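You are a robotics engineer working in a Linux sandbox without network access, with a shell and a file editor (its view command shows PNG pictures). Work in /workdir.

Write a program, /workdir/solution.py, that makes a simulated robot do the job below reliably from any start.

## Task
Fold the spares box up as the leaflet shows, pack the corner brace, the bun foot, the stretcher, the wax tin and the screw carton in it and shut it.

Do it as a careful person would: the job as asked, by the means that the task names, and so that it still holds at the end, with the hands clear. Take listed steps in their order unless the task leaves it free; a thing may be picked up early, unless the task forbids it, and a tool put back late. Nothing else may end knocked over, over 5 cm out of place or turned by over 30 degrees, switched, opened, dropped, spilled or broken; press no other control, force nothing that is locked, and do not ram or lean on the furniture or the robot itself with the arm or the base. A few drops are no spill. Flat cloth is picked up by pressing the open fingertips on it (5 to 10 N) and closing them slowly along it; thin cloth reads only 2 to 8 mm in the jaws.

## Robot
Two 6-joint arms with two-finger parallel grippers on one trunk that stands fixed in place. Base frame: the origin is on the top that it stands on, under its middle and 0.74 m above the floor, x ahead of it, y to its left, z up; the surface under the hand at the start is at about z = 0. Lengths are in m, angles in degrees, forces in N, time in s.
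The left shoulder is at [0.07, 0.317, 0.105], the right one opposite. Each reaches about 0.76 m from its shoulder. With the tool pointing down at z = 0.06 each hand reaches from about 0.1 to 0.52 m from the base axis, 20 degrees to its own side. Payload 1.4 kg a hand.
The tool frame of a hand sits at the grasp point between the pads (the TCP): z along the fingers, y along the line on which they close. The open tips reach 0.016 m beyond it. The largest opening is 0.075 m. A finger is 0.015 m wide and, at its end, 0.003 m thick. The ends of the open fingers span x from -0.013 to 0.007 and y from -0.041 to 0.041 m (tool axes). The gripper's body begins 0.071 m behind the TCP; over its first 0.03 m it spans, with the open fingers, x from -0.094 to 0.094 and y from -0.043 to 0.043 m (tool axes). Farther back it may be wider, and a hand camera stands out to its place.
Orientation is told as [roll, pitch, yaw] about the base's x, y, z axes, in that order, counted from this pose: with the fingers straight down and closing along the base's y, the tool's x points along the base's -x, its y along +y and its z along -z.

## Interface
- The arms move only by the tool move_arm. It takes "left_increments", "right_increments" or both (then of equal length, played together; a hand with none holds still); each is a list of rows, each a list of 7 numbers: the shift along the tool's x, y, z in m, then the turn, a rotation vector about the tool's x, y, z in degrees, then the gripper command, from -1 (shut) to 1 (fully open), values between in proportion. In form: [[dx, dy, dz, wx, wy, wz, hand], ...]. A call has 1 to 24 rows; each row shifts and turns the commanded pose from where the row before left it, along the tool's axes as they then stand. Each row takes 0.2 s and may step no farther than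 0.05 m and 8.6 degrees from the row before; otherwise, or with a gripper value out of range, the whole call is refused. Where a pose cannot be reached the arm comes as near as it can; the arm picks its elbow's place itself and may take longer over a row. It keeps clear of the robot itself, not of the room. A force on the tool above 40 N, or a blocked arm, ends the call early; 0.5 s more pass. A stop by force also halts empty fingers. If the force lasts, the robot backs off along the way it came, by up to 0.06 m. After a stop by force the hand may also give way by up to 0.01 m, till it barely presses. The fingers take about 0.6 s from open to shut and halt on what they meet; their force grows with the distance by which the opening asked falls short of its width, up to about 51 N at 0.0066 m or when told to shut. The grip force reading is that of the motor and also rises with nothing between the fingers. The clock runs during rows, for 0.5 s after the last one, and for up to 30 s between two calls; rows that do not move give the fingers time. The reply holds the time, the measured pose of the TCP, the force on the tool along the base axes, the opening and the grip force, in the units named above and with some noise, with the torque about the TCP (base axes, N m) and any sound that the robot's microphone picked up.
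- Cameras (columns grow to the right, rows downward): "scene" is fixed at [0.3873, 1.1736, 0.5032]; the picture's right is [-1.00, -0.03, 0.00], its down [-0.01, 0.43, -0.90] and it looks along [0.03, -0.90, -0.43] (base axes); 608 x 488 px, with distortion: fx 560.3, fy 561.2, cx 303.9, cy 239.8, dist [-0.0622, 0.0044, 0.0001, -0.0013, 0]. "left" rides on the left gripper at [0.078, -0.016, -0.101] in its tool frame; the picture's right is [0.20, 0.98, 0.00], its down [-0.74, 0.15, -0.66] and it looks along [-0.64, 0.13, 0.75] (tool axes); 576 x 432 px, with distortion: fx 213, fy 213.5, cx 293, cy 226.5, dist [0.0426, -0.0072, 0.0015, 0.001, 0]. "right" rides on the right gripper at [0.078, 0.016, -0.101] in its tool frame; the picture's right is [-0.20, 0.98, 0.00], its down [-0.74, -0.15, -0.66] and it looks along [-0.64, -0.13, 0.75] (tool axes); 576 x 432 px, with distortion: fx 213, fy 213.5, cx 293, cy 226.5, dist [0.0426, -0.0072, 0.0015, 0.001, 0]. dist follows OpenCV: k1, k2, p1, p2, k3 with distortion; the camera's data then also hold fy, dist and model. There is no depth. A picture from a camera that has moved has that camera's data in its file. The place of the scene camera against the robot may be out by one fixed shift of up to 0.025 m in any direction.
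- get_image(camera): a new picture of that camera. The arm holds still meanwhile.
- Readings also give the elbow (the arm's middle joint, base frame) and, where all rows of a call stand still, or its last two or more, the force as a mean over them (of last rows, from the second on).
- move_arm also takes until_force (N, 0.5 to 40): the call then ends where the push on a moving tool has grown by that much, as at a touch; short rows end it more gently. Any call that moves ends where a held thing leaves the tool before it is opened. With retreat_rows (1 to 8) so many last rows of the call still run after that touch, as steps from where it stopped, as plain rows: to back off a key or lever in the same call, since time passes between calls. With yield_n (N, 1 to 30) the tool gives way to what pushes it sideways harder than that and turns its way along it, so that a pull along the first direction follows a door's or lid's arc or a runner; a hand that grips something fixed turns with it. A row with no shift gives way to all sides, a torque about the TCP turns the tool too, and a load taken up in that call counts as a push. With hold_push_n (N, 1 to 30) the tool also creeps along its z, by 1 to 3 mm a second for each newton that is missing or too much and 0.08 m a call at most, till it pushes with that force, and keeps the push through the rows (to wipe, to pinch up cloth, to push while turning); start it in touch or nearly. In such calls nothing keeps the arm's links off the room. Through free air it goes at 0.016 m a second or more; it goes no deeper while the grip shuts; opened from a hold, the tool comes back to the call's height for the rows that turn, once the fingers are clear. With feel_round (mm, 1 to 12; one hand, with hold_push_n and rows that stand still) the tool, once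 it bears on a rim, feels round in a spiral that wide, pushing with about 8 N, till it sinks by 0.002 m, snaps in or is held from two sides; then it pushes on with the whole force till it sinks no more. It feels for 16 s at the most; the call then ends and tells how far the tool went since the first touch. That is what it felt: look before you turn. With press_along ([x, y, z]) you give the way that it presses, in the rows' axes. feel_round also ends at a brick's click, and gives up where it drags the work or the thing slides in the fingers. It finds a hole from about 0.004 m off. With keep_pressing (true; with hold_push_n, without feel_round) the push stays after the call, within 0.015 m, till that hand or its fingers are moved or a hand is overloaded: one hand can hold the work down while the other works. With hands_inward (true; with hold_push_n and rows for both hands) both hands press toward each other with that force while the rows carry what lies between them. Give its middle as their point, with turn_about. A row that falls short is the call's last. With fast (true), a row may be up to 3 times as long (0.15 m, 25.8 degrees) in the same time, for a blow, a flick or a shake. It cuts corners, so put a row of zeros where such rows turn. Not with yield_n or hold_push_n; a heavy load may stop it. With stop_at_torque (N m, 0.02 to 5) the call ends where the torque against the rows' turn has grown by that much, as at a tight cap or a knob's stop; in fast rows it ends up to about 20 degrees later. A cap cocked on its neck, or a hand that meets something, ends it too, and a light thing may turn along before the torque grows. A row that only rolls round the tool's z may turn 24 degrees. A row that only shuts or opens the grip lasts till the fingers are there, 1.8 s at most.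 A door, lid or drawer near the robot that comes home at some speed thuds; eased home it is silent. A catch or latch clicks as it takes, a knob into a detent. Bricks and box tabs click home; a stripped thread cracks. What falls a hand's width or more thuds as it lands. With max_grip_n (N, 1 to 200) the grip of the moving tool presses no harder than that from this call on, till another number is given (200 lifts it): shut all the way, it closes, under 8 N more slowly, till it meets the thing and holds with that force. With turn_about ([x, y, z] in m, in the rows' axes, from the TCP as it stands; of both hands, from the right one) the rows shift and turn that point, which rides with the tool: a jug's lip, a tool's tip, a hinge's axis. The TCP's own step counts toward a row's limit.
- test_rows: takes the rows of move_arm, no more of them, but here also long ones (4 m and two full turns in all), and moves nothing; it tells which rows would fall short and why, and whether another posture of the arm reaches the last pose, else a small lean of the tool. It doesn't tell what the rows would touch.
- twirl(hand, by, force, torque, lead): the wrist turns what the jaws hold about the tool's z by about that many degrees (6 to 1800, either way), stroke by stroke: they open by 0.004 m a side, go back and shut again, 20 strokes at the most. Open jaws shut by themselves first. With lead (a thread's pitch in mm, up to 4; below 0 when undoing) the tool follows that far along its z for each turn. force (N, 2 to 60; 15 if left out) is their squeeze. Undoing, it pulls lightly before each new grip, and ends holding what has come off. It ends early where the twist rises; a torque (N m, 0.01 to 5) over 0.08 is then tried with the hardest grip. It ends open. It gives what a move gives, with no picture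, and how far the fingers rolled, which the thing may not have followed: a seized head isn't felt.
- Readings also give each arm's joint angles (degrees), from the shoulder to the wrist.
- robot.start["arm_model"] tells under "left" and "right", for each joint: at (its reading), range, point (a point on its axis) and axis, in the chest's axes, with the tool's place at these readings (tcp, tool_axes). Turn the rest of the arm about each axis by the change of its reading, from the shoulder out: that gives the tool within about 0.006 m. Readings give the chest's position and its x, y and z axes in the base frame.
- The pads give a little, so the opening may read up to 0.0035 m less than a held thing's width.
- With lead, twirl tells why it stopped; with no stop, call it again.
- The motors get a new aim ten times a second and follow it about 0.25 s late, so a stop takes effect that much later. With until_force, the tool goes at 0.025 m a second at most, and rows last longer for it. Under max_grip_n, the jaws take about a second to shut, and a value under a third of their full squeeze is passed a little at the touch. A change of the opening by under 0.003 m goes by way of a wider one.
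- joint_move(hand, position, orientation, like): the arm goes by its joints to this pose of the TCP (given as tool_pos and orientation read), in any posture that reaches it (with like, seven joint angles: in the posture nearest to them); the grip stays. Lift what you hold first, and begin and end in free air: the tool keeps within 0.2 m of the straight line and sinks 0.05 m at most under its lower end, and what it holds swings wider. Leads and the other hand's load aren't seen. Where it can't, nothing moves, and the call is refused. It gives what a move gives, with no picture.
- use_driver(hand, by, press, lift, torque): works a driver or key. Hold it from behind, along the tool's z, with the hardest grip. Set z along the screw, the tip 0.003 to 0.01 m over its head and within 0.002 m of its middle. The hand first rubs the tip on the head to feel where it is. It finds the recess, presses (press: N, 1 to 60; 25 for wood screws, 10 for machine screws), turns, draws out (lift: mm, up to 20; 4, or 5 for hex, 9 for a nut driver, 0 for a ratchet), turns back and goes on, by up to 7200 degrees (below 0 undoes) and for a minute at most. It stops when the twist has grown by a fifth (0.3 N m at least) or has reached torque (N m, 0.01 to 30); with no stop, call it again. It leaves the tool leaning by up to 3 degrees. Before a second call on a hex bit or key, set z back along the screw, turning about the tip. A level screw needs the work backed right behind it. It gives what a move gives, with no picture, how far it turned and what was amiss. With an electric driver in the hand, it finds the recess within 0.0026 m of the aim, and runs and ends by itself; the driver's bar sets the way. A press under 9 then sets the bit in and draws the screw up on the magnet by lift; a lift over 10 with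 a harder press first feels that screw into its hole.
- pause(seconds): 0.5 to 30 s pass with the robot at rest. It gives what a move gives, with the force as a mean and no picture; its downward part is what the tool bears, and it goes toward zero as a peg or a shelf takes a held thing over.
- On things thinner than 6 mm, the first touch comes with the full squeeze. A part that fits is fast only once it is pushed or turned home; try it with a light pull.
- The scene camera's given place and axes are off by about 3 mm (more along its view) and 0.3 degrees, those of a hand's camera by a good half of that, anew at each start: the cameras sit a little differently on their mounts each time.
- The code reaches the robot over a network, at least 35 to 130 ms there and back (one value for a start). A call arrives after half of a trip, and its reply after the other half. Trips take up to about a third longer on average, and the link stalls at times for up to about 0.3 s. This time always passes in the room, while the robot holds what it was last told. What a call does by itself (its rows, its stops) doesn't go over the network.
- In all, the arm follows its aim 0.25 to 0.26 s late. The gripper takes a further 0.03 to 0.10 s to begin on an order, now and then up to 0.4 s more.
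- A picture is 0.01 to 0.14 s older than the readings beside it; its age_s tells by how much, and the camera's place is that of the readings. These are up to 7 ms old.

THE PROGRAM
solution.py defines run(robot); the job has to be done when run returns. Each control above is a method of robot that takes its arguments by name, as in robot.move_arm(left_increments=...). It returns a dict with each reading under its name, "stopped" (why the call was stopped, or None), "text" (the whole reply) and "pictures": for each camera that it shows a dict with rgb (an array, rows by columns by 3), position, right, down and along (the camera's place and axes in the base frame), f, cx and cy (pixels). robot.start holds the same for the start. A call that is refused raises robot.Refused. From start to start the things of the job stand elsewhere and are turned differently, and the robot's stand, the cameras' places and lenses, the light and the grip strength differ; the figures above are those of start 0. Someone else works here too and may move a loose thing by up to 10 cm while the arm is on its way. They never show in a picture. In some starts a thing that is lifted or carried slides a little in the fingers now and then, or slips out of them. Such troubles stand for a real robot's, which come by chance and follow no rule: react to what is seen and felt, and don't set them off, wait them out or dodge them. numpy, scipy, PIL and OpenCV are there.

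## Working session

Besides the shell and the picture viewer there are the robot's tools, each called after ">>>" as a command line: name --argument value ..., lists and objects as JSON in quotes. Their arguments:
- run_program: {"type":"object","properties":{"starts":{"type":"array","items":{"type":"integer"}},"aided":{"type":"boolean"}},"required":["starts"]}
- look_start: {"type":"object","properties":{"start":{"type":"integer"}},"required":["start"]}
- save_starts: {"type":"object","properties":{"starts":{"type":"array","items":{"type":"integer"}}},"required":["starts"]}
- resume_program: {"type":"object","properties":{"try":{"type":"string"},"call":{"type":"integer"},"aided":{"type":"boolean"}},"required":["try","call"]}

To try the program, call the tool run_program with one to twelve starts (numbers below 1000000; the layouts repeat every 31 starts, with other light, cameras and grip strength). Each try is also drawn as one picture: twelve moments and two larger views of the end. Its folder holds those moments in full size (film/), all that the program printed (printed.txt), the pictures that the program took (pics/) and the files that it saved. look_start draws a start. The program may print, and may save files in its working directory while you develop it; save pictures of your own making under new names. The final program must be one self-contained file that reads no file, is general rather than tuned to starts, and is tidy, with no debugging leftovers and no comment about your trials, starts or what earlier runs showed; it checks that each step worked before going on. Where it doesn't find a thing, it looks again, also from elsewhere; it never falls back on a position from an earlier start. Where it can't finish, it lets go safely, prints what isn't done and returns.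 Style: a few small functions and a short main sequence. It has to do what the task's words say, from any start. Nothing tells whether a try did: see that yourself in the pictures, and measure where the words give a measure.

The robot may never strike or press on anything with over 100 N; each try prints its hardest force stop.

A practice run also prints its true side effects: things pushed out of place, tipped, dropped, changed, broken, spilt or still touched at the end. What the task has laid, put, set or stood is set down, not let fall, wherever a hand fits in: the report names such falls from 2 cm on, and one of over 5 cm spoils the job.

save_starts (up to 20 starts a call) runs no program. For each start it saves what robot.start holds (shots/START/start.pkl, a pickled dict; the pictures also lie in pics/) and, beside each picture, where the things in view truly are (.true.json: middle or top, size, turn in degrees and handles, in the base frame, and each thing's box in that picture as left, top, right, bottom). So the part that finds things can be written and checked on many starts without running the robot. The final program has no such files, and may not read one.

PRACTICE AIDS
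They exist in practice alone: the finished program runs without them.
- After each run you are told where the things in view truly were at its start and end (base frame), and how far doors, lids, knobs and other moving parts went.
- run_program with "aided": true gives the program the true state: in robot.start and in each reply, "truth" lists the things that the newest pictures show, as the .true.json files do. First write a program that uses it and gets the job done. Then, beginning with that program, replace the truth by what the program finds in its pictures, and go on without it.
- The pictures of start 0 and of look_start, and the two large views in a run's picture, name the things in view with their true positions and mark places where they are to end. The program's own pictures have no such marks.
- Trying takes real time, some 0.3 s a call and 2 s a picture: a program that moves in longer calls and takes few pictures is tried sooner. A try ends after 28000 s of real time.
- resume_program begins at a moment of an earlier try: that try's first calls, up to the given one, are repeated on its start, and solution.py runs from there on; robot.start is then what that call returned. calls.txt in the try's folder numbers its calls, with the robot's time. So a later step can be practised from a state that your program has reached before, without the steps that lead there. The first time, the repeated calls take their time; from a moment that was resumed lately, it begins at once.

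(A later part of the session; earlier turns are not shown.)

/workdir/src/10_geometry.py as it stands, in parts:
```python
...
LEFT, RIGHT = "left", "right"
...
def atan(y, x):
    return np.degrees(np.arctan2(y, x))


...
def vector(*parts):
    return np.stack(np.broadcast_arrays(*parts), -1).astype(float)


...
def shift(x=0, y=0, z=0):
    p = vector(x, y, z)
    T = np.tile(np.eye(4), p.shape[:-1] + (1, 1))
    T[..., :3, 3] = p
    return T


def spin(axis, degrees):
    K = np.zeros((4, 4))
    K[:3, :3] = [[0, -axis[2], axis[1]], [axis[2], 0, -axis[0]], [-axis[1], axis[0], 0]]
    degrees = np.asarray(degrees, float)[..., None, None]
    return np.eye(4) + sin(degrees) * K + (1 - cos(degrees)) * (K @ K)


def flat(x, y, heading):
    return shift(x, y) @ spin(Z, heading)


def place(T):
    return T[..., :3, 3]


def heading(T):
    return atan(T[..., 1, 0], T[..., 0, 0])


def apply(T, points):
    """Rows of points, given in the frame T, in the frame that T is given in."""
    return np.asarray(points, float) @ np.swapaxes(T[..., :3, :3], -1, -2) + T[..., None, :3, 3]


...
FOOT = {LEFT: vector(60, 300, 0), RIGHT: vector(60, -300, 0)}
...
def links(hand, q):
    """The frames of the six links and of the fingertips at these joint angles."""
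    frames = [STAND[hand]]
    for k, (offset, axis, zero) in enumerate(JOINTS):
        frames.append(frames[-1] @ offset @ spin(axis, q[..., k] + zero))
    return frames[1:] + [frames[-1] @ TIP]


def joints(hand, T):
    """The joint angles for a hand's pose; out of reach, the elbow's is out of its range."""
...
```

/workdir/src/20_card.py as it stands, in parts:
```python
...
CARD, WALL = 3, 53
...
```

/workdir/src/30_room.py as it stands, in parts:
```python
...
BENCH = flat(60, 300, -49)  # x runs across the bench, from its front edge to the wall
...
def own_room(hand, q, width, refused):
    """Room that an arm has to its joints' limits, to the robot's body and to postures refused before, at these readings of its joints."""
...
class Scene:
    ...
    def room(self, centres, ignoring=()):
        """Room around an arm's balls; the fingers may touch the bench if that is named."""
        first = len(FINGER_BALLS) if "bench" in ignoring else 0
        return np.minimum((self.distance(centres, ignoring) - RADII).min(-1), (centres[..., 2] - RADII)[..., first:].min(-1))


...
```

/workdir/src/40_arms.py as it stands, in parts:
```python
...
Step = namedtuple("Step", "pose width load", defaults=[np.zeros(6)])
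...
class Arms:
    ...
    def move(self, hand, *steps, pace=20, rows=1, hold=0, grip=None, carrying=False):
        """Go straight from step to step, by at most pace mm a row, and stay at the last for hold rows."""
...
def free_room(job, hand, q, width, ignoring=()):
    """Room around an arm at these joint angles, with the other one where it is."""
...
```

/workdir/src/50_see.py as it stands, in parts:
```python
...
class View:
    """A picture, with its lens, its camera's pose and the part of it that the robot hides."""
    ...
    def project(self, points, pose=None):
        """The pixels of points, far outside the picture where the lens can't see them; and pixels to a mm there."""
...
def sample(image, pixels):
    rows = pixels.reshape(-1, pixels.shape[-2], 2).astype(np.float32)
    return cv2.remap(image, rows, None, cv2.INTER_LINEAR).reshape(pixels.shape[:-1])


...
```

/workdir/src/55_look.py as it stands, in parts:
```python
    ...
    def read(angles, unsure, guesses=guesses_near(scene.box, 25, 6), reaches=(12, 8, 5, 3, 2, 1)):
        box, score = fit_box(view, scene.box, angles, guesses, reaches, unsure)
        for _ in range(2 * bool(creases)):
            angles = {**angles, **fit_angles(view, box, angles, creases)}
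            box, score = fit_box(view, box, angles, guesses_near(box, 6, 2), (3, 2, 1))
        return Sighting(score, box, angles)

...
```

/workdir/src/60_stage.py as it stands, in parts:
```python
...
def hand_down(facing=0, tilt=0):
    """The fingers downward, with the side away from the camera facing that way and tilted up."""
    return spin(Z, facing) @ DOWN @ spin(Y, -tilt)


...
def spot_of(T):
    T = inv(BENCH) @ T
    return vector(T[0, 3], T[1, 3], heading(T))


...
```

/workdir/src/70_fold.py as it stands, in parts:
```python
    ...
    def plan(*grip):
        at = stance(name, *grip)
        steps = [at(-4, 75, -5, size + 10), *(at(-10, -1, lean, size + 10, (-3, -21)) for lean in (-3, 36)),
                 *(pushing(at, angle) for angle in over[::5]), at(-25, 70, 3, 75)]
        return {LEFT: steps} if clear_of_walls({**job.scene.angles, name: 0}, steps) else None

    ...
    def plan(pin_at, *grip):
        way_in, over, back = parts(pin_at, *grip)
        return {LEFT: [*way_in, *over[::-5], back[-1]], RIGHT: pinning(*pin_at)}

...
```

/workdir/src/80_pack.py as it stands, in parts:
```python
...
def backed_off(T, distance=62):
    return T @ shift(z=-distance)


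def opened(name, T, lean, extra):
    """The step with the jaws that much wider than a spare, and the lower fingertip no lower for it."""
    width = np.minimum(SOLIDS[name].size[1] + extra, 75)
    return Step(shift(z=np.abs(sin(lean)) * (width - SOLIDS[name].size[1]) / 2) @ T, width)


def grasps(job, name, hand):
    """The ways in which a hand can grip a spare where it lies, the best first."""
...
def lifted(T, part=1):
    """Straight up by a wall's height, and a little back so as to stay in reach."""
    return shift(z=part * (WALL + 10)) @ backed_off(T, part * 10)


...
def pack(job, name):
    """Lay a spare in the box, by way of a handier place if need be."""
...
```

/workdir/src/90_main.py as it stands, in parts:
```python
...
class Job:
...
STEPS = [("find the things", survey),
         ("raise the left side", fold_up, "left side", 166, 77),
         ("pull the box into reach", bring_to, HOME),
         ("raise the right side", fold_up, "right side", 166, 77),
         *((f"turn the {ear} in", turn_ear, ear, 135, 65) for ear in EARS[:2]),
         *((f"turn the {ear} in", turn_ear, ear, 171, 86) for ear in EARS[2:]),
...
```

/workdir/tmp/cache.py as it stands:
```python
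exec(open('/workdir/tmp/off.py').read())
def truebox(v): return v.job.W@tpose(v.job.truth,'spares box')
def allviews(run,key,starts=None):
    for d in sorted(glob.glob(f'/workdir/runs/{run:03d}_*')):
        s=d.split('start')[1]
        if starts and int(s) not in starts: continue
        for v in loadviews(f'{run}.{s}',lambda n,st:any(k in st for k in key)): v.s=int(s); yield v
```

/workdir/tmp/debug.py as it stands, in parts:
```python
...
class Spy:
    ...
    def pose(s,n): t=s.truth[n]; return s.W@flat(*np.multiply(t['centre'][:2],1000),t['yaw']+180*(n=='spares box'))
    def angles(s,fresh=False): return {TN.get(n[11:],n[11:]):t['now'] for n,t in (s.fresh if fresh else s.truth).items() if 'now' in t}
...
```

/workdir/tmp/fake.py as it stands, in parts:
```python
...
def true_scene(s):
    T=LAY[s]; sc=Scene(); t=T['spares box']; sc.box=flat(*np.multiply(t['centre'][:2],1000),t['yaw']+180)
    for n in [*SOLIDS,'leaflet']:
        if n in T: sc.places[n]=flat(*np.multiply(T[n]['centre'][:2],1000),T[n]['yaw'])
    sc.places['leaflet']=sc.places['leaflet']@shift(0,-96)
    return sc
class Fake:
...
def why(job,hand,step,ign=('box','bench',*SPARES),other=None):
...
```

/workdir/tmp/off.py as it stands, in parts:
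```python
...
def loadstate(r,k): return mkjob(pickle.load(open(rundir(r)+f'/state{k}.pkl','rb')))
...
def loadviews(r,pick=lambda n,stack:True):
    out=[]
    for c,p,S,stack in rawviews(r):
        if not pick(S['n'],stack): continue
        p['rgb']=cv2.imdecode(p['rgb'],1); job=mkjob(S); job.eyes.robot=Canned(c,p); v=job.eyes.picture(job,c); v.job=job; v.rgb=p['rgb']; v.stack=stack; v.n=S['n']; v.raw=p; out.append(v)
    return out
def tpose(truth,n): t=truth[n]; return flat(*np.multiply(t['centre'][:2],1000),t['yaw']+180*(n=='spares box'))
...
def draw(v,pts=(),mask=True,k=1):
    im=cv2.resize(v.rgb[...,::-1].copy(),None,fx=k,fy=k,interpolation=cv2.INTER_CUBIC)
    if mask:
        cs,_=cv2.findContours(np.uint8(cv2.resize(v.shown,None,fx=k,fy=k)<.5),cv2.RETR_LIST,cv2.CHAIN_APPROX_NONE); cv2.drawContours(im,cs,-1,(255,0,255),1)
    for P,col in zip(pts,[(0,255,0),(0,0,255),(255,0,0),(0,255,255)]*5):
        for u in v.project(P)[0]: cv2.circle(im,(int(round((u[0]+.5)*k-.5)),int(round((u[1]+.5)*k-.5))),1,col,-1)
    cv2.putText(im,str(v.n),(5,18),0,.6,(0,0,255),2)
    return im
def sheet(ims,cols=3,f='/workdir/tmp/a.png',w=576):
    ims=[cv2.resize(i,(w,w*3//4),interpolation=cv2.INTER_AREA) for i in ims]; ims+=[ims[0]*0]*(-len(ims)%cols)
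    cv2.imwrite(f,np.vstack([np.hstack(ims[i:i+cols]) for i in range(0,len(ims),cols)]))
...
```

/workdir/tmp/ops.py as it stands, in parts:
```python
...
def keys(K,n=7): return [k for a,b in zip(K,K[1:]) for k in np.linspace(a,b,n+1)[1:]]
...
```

```bash
cd /workdir; tail -n 2 tmp/p0.txt | sed 's/|[0-9]* //g'; cat > tmp/p2.py <<'E'
import sys; sys.argv=['','[]']
exec(open('/workdir/tmp/plan.py').read())
for s in range(31):
    sc=true_scene(s); print(s,*[f"{n[:5]} {place(sc.places[n])[:2]} r{norm(place(sc.places[n])-FOOT[RIGHT]):.0f} h{(heading(sc.places[n])-atan(*(place(sc.places[n])-FOOT[RIGHT])[1::-1])+90)%180-90:.0f}" for n in ('screw carton','wax tin','tape measure') if n in sc.places])
import traceback
for s in (2,14):
    job=Job(Fake(s)); job.scene=true_scene(s)
    try:
        for k,st in enumerate(STEPS): job.tried=[]; st[1](job,*st[2:])
    except Snag as e: traceback.print_exc()
    pickle.dump((vars(job.scene),{h:job.arms.angles(h) for h in FOOT}),open(f'tmp/p2_{s}.pkl','wb'))
E
OMP_NUM_THREADS=1 python3 tmp/p2.py 2>&1 | grep -v '^    '; sed -n 60,180p src/10_geometry.py
```

```text
24 [166. 207. -12.] CARRY[203. 214.   6.] str:l(skew0 lean34) str:l bra:l(skew0 lean12) car:r(skew0 lean-12) foo:l tin:r CARRY[185. 440.   3.] CARRY[207. 212.   7.] CARRY[207. 230.   8.]  [356c 713s cpu37]
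26 [156. 267. -28.] CARRY[203. 214.   6.] bra:l(skew0 lean12) car:r(skew0 lean-12) foo:l tin:r CARRY[185. 440.   3.] CARRY[207. 212.   7.] CARRY[207. 230.   8.]  [327c 662s cpu37]
Traceback (most recent call last):
  File "/workdir/tmp/p2.py", line 9, in <module>
  File "/workdir/src/80_pack.py", line 160, in pack
Snag: no hand can bring the screw carton to the box
Traceback (most recent call last):
  File "/workdir/tmp/p2.py", line 9, in <module>
  File "/workdir/src/80_pack.py", line 152, in pack
  File "/workdir/src/80_pack.py", line 56, in transfer
  File "/workdir/src/80_pack.py", line 68, in carry_spare
  File "/workdir/src/80_pack.py", line 98, in set_down
  File "/workdir/src/40_arms.py", line 151, in travel
  File "/workdir/src/30_room.py", line 135, in route
Snag: there is no clear way
0 screw [ 140. -204.] r125 h52 wax t [284. -18.] r360 h-21 tape  [198. -71.] r267 h72
1 screw [245. -42.] r317 h-32 wax t [ 256. -221.] r211 h30 tape  [ 128. -141.] r173 h64
2 screw [ 274. -327.] r216 h40 tape  [ 128. -141.] r173 h64
3 screw [ 237. -234.] r189 h-55 wax t [ 322. -276.] r263 h-53 tape  [ 128. -141.] r173 h64
4 screw [ 294. -137.] r285 h87 wax t [ 337. -237.] r284 h50 tape  [198. -71.] r267 h72
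5 screw [275.  39.] r401 h-36 wax t [ 384. -161.] r353 h-39 tape  [198. -71.] r267 h72
6 screw [ 223. -184.] r200 h15 wax t [ 316. -171.] r287 h21 tape  [198. -71.] r267 h72
7 screw [ 283. -177.] r255 h46 wax t [ 362. -236.] r309 h-12 tape  [ 128. -141.] r173 h64
8 screw [ 345. -181.] r309 h81 wax t [ 279. -311.] r219 h6 tape  [198. -71.] r267 h72
9 screw [ 334. -248.] r279 h2 wax t [ 248. -187.] r219 h-60 tape  [ 163. -106.] r220 h69
10 screw [ 275. -129.] r275 h34 wax t [ 165. -201.] r144 h-35 tape  [198. -71.] r267 h72
11 screw [ 361. -128.] r347 h-45 wax t [ 177. -201.] r153 h-47 tape  [198. -71.] r267 h72
12 screw [ 327. -146.] r308 h28 wax t [ 279. -292.] r219 h-37 tape  [ 128. -141.] r173 h64
13 screw [ 151. -167.] r161 h-33 wax t [ 384. -135.] r364 h-69 tape  [198. -71.] r267 h72
14 screw [ 179. -224.] r141 h87 wax t [ 404. -233.] r350 h-57 tape  [ 128. -141.] r173 h64
15 screw [ 142. -221.] r114 h70 wax t [ 346. -122.] r337 h-49 tape  [198. -71.] r267 h72
16 screw [ 336. -186.] r299 h34 wax t [ 131. -165.] r153 h6 tape  [198. -71.] r267 h72
17 screw [ 366. -165.] r334 h-2 wax t [ 270. -276.] r211 h-67 tape  [198. -71.] r267 h72
18 screw [ 256. -140.] r253 h-89 wax t [ 330. -241.] r276 h70 tape  [ 128. -141.] r173 h64
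19 screw [ 297. -156.] r277 h82 wax t [ 213. -214.] r176 h-34 tape  [198. -71.] r267 h72
20 screw [356. -75.] r372 h-14 wax t [ 372. -193.] r330 h0 tape  [198. -71.] r267 h72
21 screw [ 243. -132.] r248 h4 wax t [ 268. -306.] r208 h75 tape  [ 128. -141.] r173 h64
22 screw [ 106. -125.] r181 h-0 wax t [ 333. -102.] r337 h83 tape  [198. -71.] r267 h72
23 screw [ 316. -126.] r310 h59 wax t [ 138. -152.] r167 h59 tape  [198. -71.] r267 h72
24 screw [ 301. -127.] r297 h-5 wax t [ 236. -263.] r180 h30 tape  [198. -71.] r267 h72
25 screw [276. -19.] r354 h34 wax t [ 375. -265.] r317 h-33 tape  [198. -71.] r267 h72
26 screw [ 390. -174.] r353 h-22 wax t [ 261. -162.] r244 h90 tape  [198. -71.] r267 h72
27 screw [ 151. -177.] r153 h-68 wax t [ 319. -112.] r320 h18 tape  [198. -71.] r267 h72
28 screw [ 411. -112.] r398 h37 wax t [ 160. -198.] r143 h-47 tape  [198. -71.] r267 h72
29 screw [ 255. -192.] r223 h69 wax t [ 328. -114.] r326 h-31 tape  [198. -71.] r267 h72
30 screw [ 275. -230.] r226 h-71 wax t [ 396. -152.] r367 h-27 tape  [198. -71.] r267 h72
bra:l CARRY[201. 217.   5.] str:l bra:l(skew0 lean12) str:l foo:l CARRY[207. 212.   7.] str:l bra:l(skew0 lean-12) bra:l car:r car:l foo:l tin:r(skew0 lean12) 
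    return T


def spin(axis, degrees):
    K = np.zeros((4, 4))
    K[:3, :3] = [[0, -axis[2], axis[1]], [axis[2], 0, -axis[0]], [-axis[1], axis[0], 0]]
    degrees = np.asarray(degrees, float)[..., None, None]
    return np.eye(4) + sin(degrees) * K + (1 - cos(degrees)) * (K @ K)


def flat(x, y, heading):
    return shift(x, y) @ spin(Z, heading)


def place(T):
    return T[..., :3, 3]


def heading(T):
    return atan(T[..., 1, 0], T[..., 0, 0])


def apply(T, points):
    """Rows of points, given in the frame T, in the frame that T is given in."""
    return np.asarray(points, float) @ np.swapaxes(T[..., :3, :3], -1, -2) + T[..., None, :3, 3]


def rotation(T):
    return Rotation.from_matrix(T[..., :3, :3]).as_rotvec(degrees=True)


def motion(move, turn):
    T = shift(*move)
    T[:3, :3] = Rotation.from_rotvec(turn, degrees=True).as_matrix()
    return T


def between(A, B, part):
    change = inv(A) @ B
    return A @ motion(place(change) * part, rotation(change) * part)


def rows_needed(A, B, length, angle):
    change = inv(A) @ B
    return int(max(norm(place(change)) / length, norm(rotation(change)) / angle)) + 1


def to_segment(points, a, b):
    along = np.clip(dot(points - a, b - a) / dot(b - a, b - a), 0, 1)
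    return norm(points - a - along[..., None] * (b - a), axis=-1)


def along_outline(corners, spacing):
    """Evenly spaced points on a closed outline, its direction there and the number of each one's side."""
    sides = np.roll(corners, -1, 0) - corners
    lengths = norm(sides, axis=1)
    counts = (lengths / spacing + 0.5).astype(int)
    side = np.repeat(np.arange(len(corners)), counts)
    part = (np.arange(len(side)) - (np.cumsum(counts) - counts)[side] + 0.5) / counts[side]
    return corners[side] + sides[side] * part[:, None], sides[side] / lengths[side, None], side


# ---------------------------------------------------------------- the arms' kinematics

FOOT = {LEFT: vector(60, 300, 0), RIGHT: vector(60, -300, 0)}
STAND = {hand: shift(*foot) for hand, foot in FOOT.items()}  # refined from pictures
UPPER, FORE, WRIST, CRANK = 264, 252.3, 73.9, 13.76
JOINTS = [(shift(z=105), Z, 0), (shift(20), Y, 0), (shift(z=UPPER), Y, -CRANK),
          (shift(z=FORE), Y, CRANK), (shift(z=WRIST), -X, 0), (shift(), Z, 0)]
TIP, TCP = shift(44, 0, 184.4), shift(z=-18)
JOINT_RANGE = np.array([[-148, -88, 24, -88, -88, -118], [148, 118, 175, 88, 88, 118]])
STIFFNESS = np.radians([80e3, 80e3, 80e3, 10e3, 10e3, 10e3])
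WEIGHTS = [(1, 132, 14.4), (2, 126, 9.6), (3, 37, 4.6), (4, 0, 3.9), (5, 80, 6.9)]  # link, place along it, weight
FLEX, BACKLASH = np.array([0, 3, 3, 23, 23, 0]) * 1e-5, 0.15


def links(hand, q):
    """The frames of the six links and of the fingertips at these joint angles."""
    frames = [STAND[hand]]
    for k, (offset, axis, zero) in enumerate(JOINTS):
        frames.append(frames[-1] @ offset @ spin(axis, q[..., k] + zero))
    return frames[1:] + [frames[-1] @ TIP]


def joints(hand, T):
    """The joint angles for a hand's pose; out of reach, the elbow's is out of its range."""
    T = inv(STAND[hand]) @ T
    wrist = place(T @ inv(TIP)) - 105 * Z
    azimuth = atan(wrist[..., 1], wrist[..., 0])
    out, side = vector(cos(azimuth), sin(azimuth), 0), vector(-sin(azimuth), cos(azimuth), 0)
    x, z = T[..., :3, 0], T[..., :3, 2]
    yaw = np.degrees(np.arcsin(np.clip(dot(z, side), -1, 1)))
    pitch = atan(dot(z, out), z[..., 2]) % 360
    r, h = dot(wrist, out) - 20 - WRIST * sin(pitch), wrist[..., 2] - WRIST * cos(pitch)
    stretch = (r * r + h * h - UPPER ** 2 - FORE ** 2) / (2 * UPPER * FORE)
    bend = np.degrees(np.arccos(np.clip(stretch, -1, 1)))
    shoulder = atan(r, h) - atan(FORE * sin(bend), UPPER + FORE * cos(bend))
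    elbow = bend + CRANK - 100 * np.maximum(stretch - 1, 0)
    level = vector(cos(azimuth) * cos(pitch), sin(azimuth) * cos(pitch), -sin(pitch))
    roll = atan(dot(np.cross(level, x), z), dot(level, x))
    return vector(azimuth, shoulder, elbow, pitch - shoulder - bend - CRANK, yaw, roll)


def give(hand, q, load):
    """How far the soft joints give way when the hand exerts a force and a moment, in its own axes."""
    frames = links(hand, q)
    force, moment = (dot(frames[-1][..., :3, :3], load[..., None, k:k + 3]) for k in (0, 3))
    return torques(frames, force, place(frames[-1]), moment) / STIFFNESS


def sag(hand, q):
    """How far the joints hang under the arm's weight without their readings showing it."""
    frames = links(hand, q)
    load = sum(torques(frames, -weight * Z, place(frames[link] @ shift(z=z))) * (np.arange(6) <= link) for link, z, weight in WEIGHTS)
    return load * FLEX + BACKLASH * np.tanh(load / 100)


def torques(frames, force, point, moment=0):
    return vector(*(dot(T[..., :3, :3] @ axis, np.cross(point - place(T), force) + moment) for T, (_, axis, _) in zip(frames, JOINTS)))
```

```bash
cd /workdir; cat > tmp/p3.py <<'E'
import sys; sys.argv=['','[]']
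exec(open('/workdir/tmp/plan.py').read())
def load(s):
    job=Job(Fake(s)); sc,q=pickle.load(open(f'tmp/p2_{s}.pkl','rb')); vars(job.scene).update(sc)
    for h in FOOT: job.arms.move(h,Step(links(h,q[h])[-1],0))
    return job
job=load(2); name='screw carton'; print(place(job.scene.places[name]))
G=grasps(job,name,RIGHT); print(len(G))
tg=job.scene.box @ shift(10, -205, CARD) @ spin(Z, np.arange(0, 360, 15))
for g in G[:10]:
    T,o,_=opened(name,tg@g.grip,g.lean,9); r=np.min([free_room(job,RIGHT,joints(RIGHT,lifted(T,p)),o,[name,'bench']) for p in (0,1)],0); k=r.argmax()
    print(g.skew,g.lean,r.max(),why(job,RIGHT,Step(T[k],o),[name]),'|',why(job,RIGHT,Step(lifted(T[k]),o),[name]))
job=load(14); print(job.arms.angles(RIGHT),place(job.arms.pose(RIGHT)),job.arms.angles(LEFT))
E
OMP_NUM_THREADS=1 python3 tmp/p3.py
```

```text
[ 274. -327.    0.]
0
[ 26.  -5. 124.  34. -40.  67.] [ 400. -230.   82.] [70. -3. 78. 70. -0. -0.]
```

```bash
cd /workdir; cat > tmp/p3b.py <<'E'
exec(open('/workdir/tmp/p3.py').read().split('job=load(2)')[0])
job=load(2); name='screw carton'; P=job.scene.places[name]; print(heading(P),{n:place(T) for n,T in job.scene.places.items()},job.arms.angles(RIGHT))
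for facing in (0,180):
  for tilt in (-30,-10,10,30):
    T=P@flat(0,0,facing)@shift(0,0,5)@hand_down(0,tilt); q=joints(RIGHT,T)
    print(facing,tilt,q,free_room(job,RIGHT,q,64,[name,'bench']).round(),own_room(RIGHT,q,64,[]).round(),why(job,RIGHT,Step(T,64),[name]),'|',why(job,RIGHT,Step(backed_off(T),64),[]))
print(LAY[2].keys())
job=load(14); name='wax tin'; print(place(job.scene.places[name]))
_route=route
def route(a,b,room,*k):
    print('route',a,b,room(np.array([a,b])),room(np.linspace(a,b,20))); return _route(a,b,room,*k)
pack(job,name)
E
OMP_NUM_THREADS=1 python3 tmp/p3b.py 2>&1 | cut -c1-250
```

```text
33.0 {'screw carton': array([ 274., -327.,    0.]), 'bun foot': array([589., 301.,   0.]), 'tape measure': array([ 128., -141.,    0.]), 'leaflet': array([377.,  44.,   0.]), 'stretcher': array([312., 245.,   3.]), 'corner brace': array([412., 289., 
0 -30 [  8.  28. 107.  73. -12. -22.] -50.0 45.0 env:arm1=-50 | env:arm1=-54 j3=3
0 -10 [  3.   9. 121.  58.  -5. -30.] -44.0 52.0 env:arm0=-44 | env:arm0=-45
0 10 [ -5.  -8. 135.  45.   6. -38.] -40.0 25.0 env:arm0=-40 | env:arm0=-39
0 30 [-19. -23. 148.  35.  23. -47.] -35.0 14.0 env:arm0=-35 | env:arm0=-33
180 -30 [-43. -23. 158.  37.  29. 106.] -31.0 36.0 env:arm0=-31 | env:arm0=-27
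180 -10 [-24. -21. 148.  48.   8. 123.] -35.0 -15.0 env:arm0=-35 j5=-15 | env:arm0=-35 j5=-6
180 10 [ -9.  -8. 135.  61.  -7. 138.] -61.0 -61.0 j5=-61 env:arm0=-38 | j5=-66 env:arm0=-39
180 30 [  1.  10. 120.  76. -16. 151.] -99.0 -99.0 j5=-99 env:arm1=-42 | j5=-109 env:arm1=-46
dict_keys(['spares box', 'corner brace', 'spares box inside', 'bun foot', 'stretcher', 'screw carton', 'spares box right front ear', 'spares box right side', 'spares box front wall', 'spares box wall top', 'spares box inner wall', 'tape measure', 'sp
[ 404. -233.    0.]
route [ 26.  -5. 124.  34. -40.  67.] [ 26. -24. 130.  41. -29.  41.] [13. 31.] [13. 14. 15. 15. 16. 17. 18. 19. 19. 20. 21. 22. 23. 24. 25. 26. 27. 28. 29. 31.]
route [ 26. -24. 130.  41. -29.  41.] [ 34.  -6. 130.  34. -43.  76.] [27.  7.] [27. 28. 29. 30. 31. 32. 33. 34. 36. 34. 31. 28. 25. 23. 20. 17. 15. 12. 10.  7.]
tin:r(skew0 lean12) route [ 30.  -3. 132.  27. -42.  72.] [ 67.  51.  48.  36. -17.  32.] [14. 29.] [ 14.  -6. -29. -51. -72. -76. -71. -72. -74. -56. -37. -17.   3.  22.  20.  20.  19.  25.  34.  29.]
route [ 30.  -3. 132.  27. -42.  72.] [ 26.  -5. 124.  33. -40.  67.] [14. -8.] [14. 13. 11. 10.  9.  8.  7.  6.  5.  4.  2.  1.  0. -1. -2. -3. -4. -5. -7. -8.]
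Traceback (most recent call last):
  File "/workdir/tmp/p3b.py", line 12, in <module>
    pack(job,name)
    ~~~~^^^^^^^^^^
  File "/workdir/src/80_pack.py", line 152, in pack
    if transfer(job, name, scene.box @ shift(z=CARD) @ SLOTS[name] @ turns, [hand], squarely=True):
       ~~~~~~~~^^^^^^^^^^^^^^^^^^^^^^^^^^^^^^^^^^^^^^^^^^^^^^^^^^^^^^^^^^^^^^^^^^^^^^^^^^^^^^^^^^^
  File "/workdir/src/80_pack.py", line 56, in transfer
    carry_spare(job, name, hand, *best)
    ~~~~~~~~~~~^^^^^^^^^^^^^^^^^^^^^^^^
  File "/workdir/src/80_pack.py", line 68, in carry_spare
    set_down(job, name, hand, grasp, target)
    ~~~~~~~~^^^^^^^^^^^^^^^^^^^^^^^^^^^^^^^^
  File "/workdir/src/80_pack.py", line 98, in set_down
    travel(job, hand, lifted(T), 0, cargo=apply(inv(grasp.grip), along_outline(footprint(name), 15)[0]))
    ~~~~~~^^^^^^^^^^^^^^^^^^^^^^^^^^^^^^^^^^^^^^^^^^^^^^^^^^^^^^^^^^^^^^^^^^^^^^^^^^^^^^^^^^^^^^^^^^^^^^
  File "/workdir/src/40_arms.py", line 151, in travel
    way = route(joints(hand, job.arms.step[hand].pose), joints(hand, T), room, 28, np.array([15, 20, 25, 20, 15, 25]))
  File "/workdir/tmp/p3b.py", line 11, in route
    print('route',a,b,room(np.array([a,b])),room(np.linspace(a,b,20))); return _route(a,b,room,*k)
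                                                                               ~~~~~~^^^^^^^^^^^^^
  File "/workdir/src/30_room.py", line 135, in route
    raise Snag("there is no clear way")
Snag: there is no clear way
```

```bash
cd /workdir; cat > tmp/v6.py <<'E'
exec(open('/workdir/tmp/cache.py').read())
ims=[]
L=[apply(BENCH,vector(d,np.arange(-700,700,8),0)) for d in (640,700,760,820)]
for s in (0,1,2,4,6,9,13,14,22):
    V=[v for v in allviews(86,['look_all_round','find_spare'],(s,)) if v.camera==RIGHT]
    v=max(V,key=lambda v:(sample(v.shown,v.project(L[1])[0])*v.project(L[1])[1]).sum())
    ims.append(draw(v,L,False))
sheet(ims)
E
python3 tmp/v6.py
```

```text
(no output)
```

View /workdir/tmp/a.png

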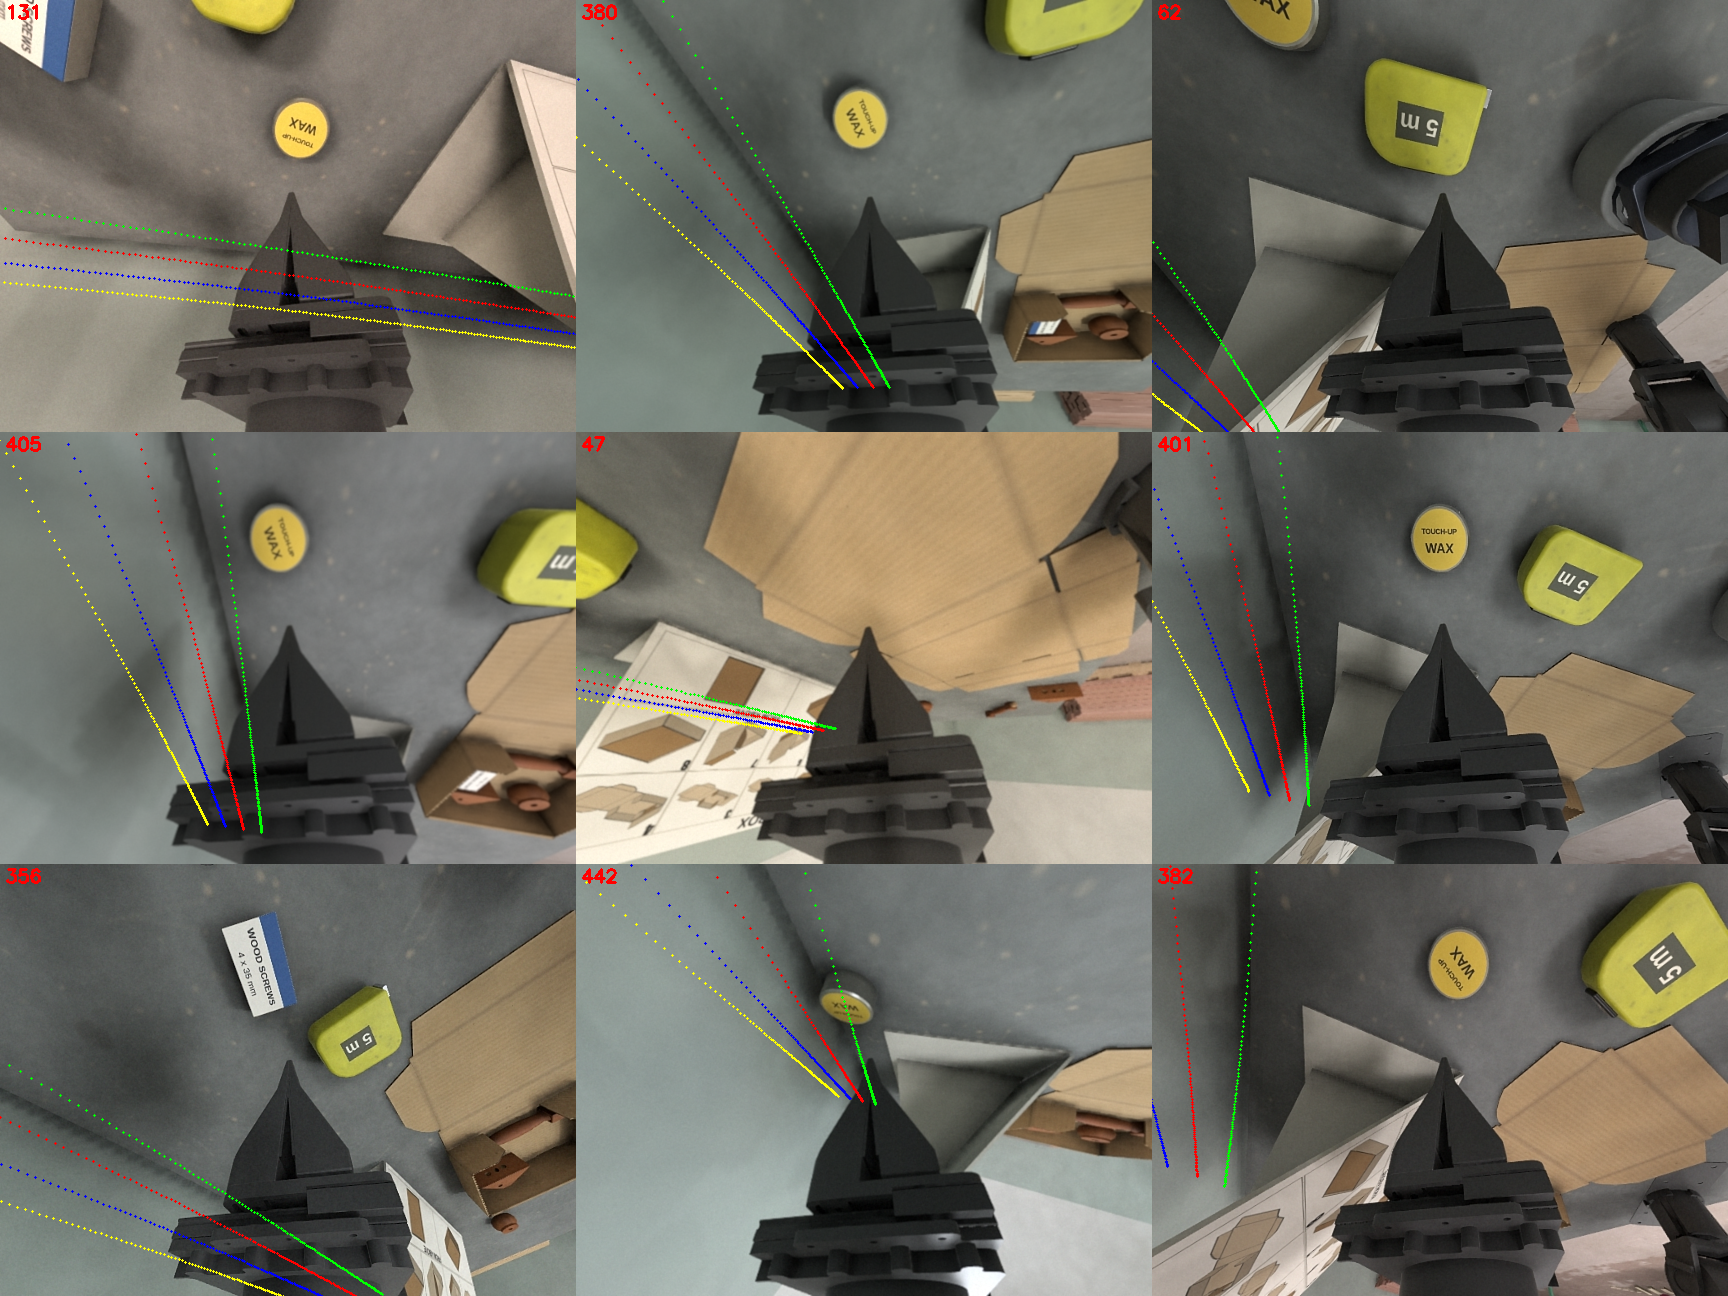

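```bash
cd /workdir; cat > tmp/v7.py <<'E'
exec(open('/workdir/tmp/cache.py').read())
LAY=pickle.load(open('/workdir/tmp/layouts.pkl','rb'))
ims=[]
L=[apply(BENCH,vector(d,np.arange(-900,900,16),0)) for d in (640,700,-40,-100)]
for s in range(31):
    st=pickle.load(open(f'/workdir/shots/{s}/start.pkl','rb')); p=st['pictures']['scene']; v=View(p,'scene'); v.rgb=np.asarray(p['rgb'],np.uint8); v.n=s
    print(s,spot_of(tpose(LAY[s],'leaflet')).round(1),place(v.pose).round(),round(atan(v.pose[1,2],v.pose[0,2]),1),[spot_of(tpose(LAY[s],n))[0].round() for n in ('screw carton','wax tin') if n in LAY[s]])
    if s in (0,1,2,4,14,22): ims.append(draw(v,L,False))
sheet(ims)
E
python3 tmp/v7.py | sed 's/np.float64//g'
```

```text
0 [489.5 265.  -90.8] [ 387. 1174.  503.] -88.4 [(433.0), (387.0)]
1 [491.3 161.8 -88.9] [ 705. 1084.  428.] -113.3 [(379.0), (522.0)]
2 [ 494.7   50.5 -102.7] [ 993. 1421.  480.] -122.8 [(614.0)]
3 [542.9 162.4 -85.4] [-952.  -71.  396.] 10.3 [(519.0), (607.0)]
4 [494.5 306.3 -93.8] [ 792. 1152.  529.] -113.1 [(483.0), (587.0)]
5 [531.8 230.7 -85.7] [ 500. 1243.  324.] -97.7 [(338.0), (560.0)]
6 [539.8 149.4 -82.5] [ 457. 1584.  587.] -96.0 [(472.0), (523.0)]
7 [536.2 152.7 -85.8] [-601.  277.  386.] -3.8 [(506.0), (603.0)]
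8 [475.5 320.4 -93.2] [ 942. 1433.  701.] -115.3 [(550.0), (605.0)]
9 [486.5 167.2 -88.4] [-919.  127.  558.] 3.5 [(593.0), (491.0)]
10 [468.7 192.2 -84.6] [ 644. 1084.  570.] -105.1 [(465.0), (447.0)]
11 [475.6 191.6 -81.8] [ 513. 1200.  534.] -105.2 [(520.0), (455.0)]
12 [527.  186.6 -83.4] [ 592. 1087.  573.] -104.8 [(512.0), (590.0)]
13 [471.2 301.6 -82.7] [ 511. 1270.  318.] -96.5 [(412.0), (541.0)]
14 [475.8 157.2 -82.5] [ 418. 1160.  536.] -93.8 [(474.0), (628.0)]
15 [502.8 252.4 -83.7] [ 477. 1251.  420.] -97.8 [(447.0), (506.0)]
16 [466.6 247.3 -98.5] [ 913. 1787.  763.] -108.6 [(548.0), (398.0)]
17 [518.8 222.8 -86.1] [ 494. 1252.  534.] -98.5 [(552.0), (572.0)]
18 [532.7 149.3 -87.6] [-852.  -68.  645.] 13.2 [(461.0), (585.0)]
19 [510.4 211.1 -91.4] [ 691. 1212.  394.] -110.7 [(500.0), (488.0)]
20 [505.6 270.  -83.1] [ 403. 1273.  388.] -92.9 [(477.0), (577.0)]
21 [496.7 156.4 -85.1] [ 613. 1056.  572.] -104.1 [(446.0), (594.0)]
22 [458.8 261.3 -76.4] [ 618. 1594.  369.] -100.8 [(351.0), (482.0)]
23 [503.  194.7 -83. ] [ 774. 1463.  470.] -108.3 [(489.0), (392.0)]
24 [470.1 264.1 -79.2] [ 672. 1126.  587.] -103.1 [(480.0), (540.0)]
25 [482.3 254.3 -72.3] [ 378. 1262.  358.] -90.1 [(382.0), (633.0)]
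26 [489.6 280.3 -83.4] [-847.  -12.  501.] 9.5 [(574.0), (481.0)]
27 [469.9 246.2 -79.1] [ 479. 1527.  396.] -96.4 [(420.0), (481.0)]
28 [510.5 317.1 -89.6] [ 786. 1408.  722.] -109.8 [(541.0), (441.0)]
29 [498.4 240.7 -84.5] [ 735. 1134.  370.] -121.4 [(499.0), (488.0)]
30 [485.9 297.7 -88.6] [ 694. 1583.  540.] -104.9 [(541.0), (562.0)]
```

View /workdir/tmp/a.png

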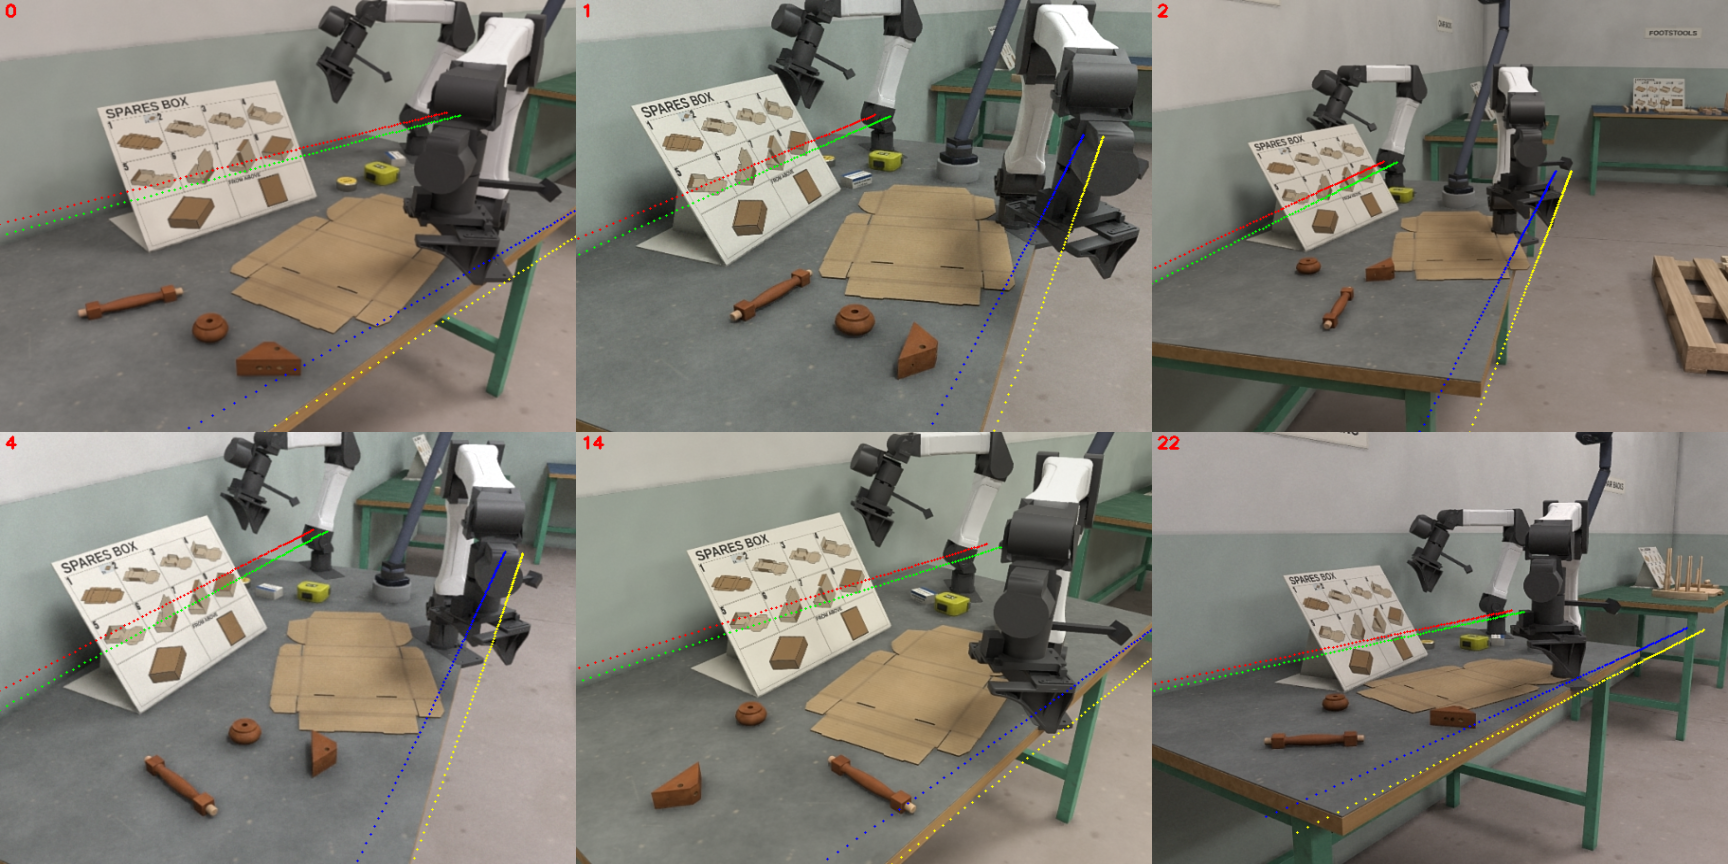

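```bash
cd /workdir; cat tmp/c2.py; cat > tmp/v8.py <<'E'
exec(open('/workdir/tmp/cache.py').read())
def survey_views(r):
    V=loadviews(r,lambda n,st:'look_all_round' in st); job=loadstate(r,1)
    for v in V: v.pose=links(v.camera,v.joints+job.arms.error[v.camera])[-1]@job.eyes.mount[v.camera]
    return V,job
if __name__=='__main__' and len(sys.argv)==1:
  ims=[]
  for s in (0,2,14,22):
    V,job=survey_views(f'86.{s}')
    d,y=np.meshgrid(np.arange(-200,800,2.5),np.arange(-700,1000,2.5)); P=apply(BENCH,vector(d,y,0))
    S=[]
    for v in V:
        px=v.project(P)[0]; m=sample(v.shown,px)==1
        S.append(np.where(m,np.array([sample(t,px) for t in v.tones]),np.nan))
    M=np.nan_to_num(np.nanmedian(S,0))
    ims.append(np.vstack([np.uint8(np.clip(128+M[0]*150,0,255)),np.uint8(np.clip(128+M[1]*800,0,255))]))
  cv2.imwrite('tmp/a.png',np.hstack(ims))
E
python3 tmp/v8.py 2>&1 | tail -3
```

```text
exec(open('/workdir/tmp/off.py').read())
import time
LAY=pickle.load(open('tmp/layouts.pkl','rb'))
for r in sys.argv[1:]:
    V=loadviews(r,lambda n,s:'look_all_round' in s and n<104); j=V[-1].job; t=time.time(); T=LAY[int(rundir(r).split('start')[1])%31]
    try: calibrate(j,V)
    except Snag as e: print(r,e); continue
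    W=tpose(T,'spares box')@inv(j.scene.box); print(r,'%.0fs'%(time.time()-t),xyh(inv(tpose(T,'spares box'))@j.scene.box))
    for h in FOOT:
        d=inv(j.eyes.given[h])@j.eyes.mount[h]; print(' ',j.arms.error[h],place(d),place(W@STAND[h])-FOOT[h],rotation(STAND[h])[:2],end=' ')
        # fingertip
        im=np.percentile([v.tones[0] for v in V if v.camera==h and v.job.arms.width(h)<2],70,axis=0); v=[v for v in V if v.camera==h][0]
        P=vector(*grid(4,np.arange(-8,8.01,.1),np.arange(-6,8.01,.1))).reshape(161,141,3); s=sample(np.float32(im),v.project(P,j.eyes.mount[h])[0]); m=s<(s.min()+s.max())/2
        print('tip y %.1f z %.1f'%(P[m][:,1].mean(),P[m][:,2].max()))
    j.scene.places['leaflet'],_=fit_thing(j.scene,"leaflet",V,guesses_near(j.scene.places["leaflet"],30,4),(16,10,6,4,3)); print('  leaf',xyh(inv(tpose(T,'leaflet')@shift(0,-96))@W@j.scene.places['leaflet']).round(),end=' ')
    for n in ("tape measure","wax tin","screw carton","stretcher","bun foot","corner brace"):
        P,s=fit_thing(j.scene,n,V); j.scene.places[n]=P; print(n[:5],xyh(inv(tpose(T,n))@W@P).round(),'%.2f'%s,end=' ')
    print()
/workdir/tmp/v8.py:15: RuntimeWarning: All-NaN slice encountered
  M=np.nan_to_num(np.nanmedian(S,0))
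```

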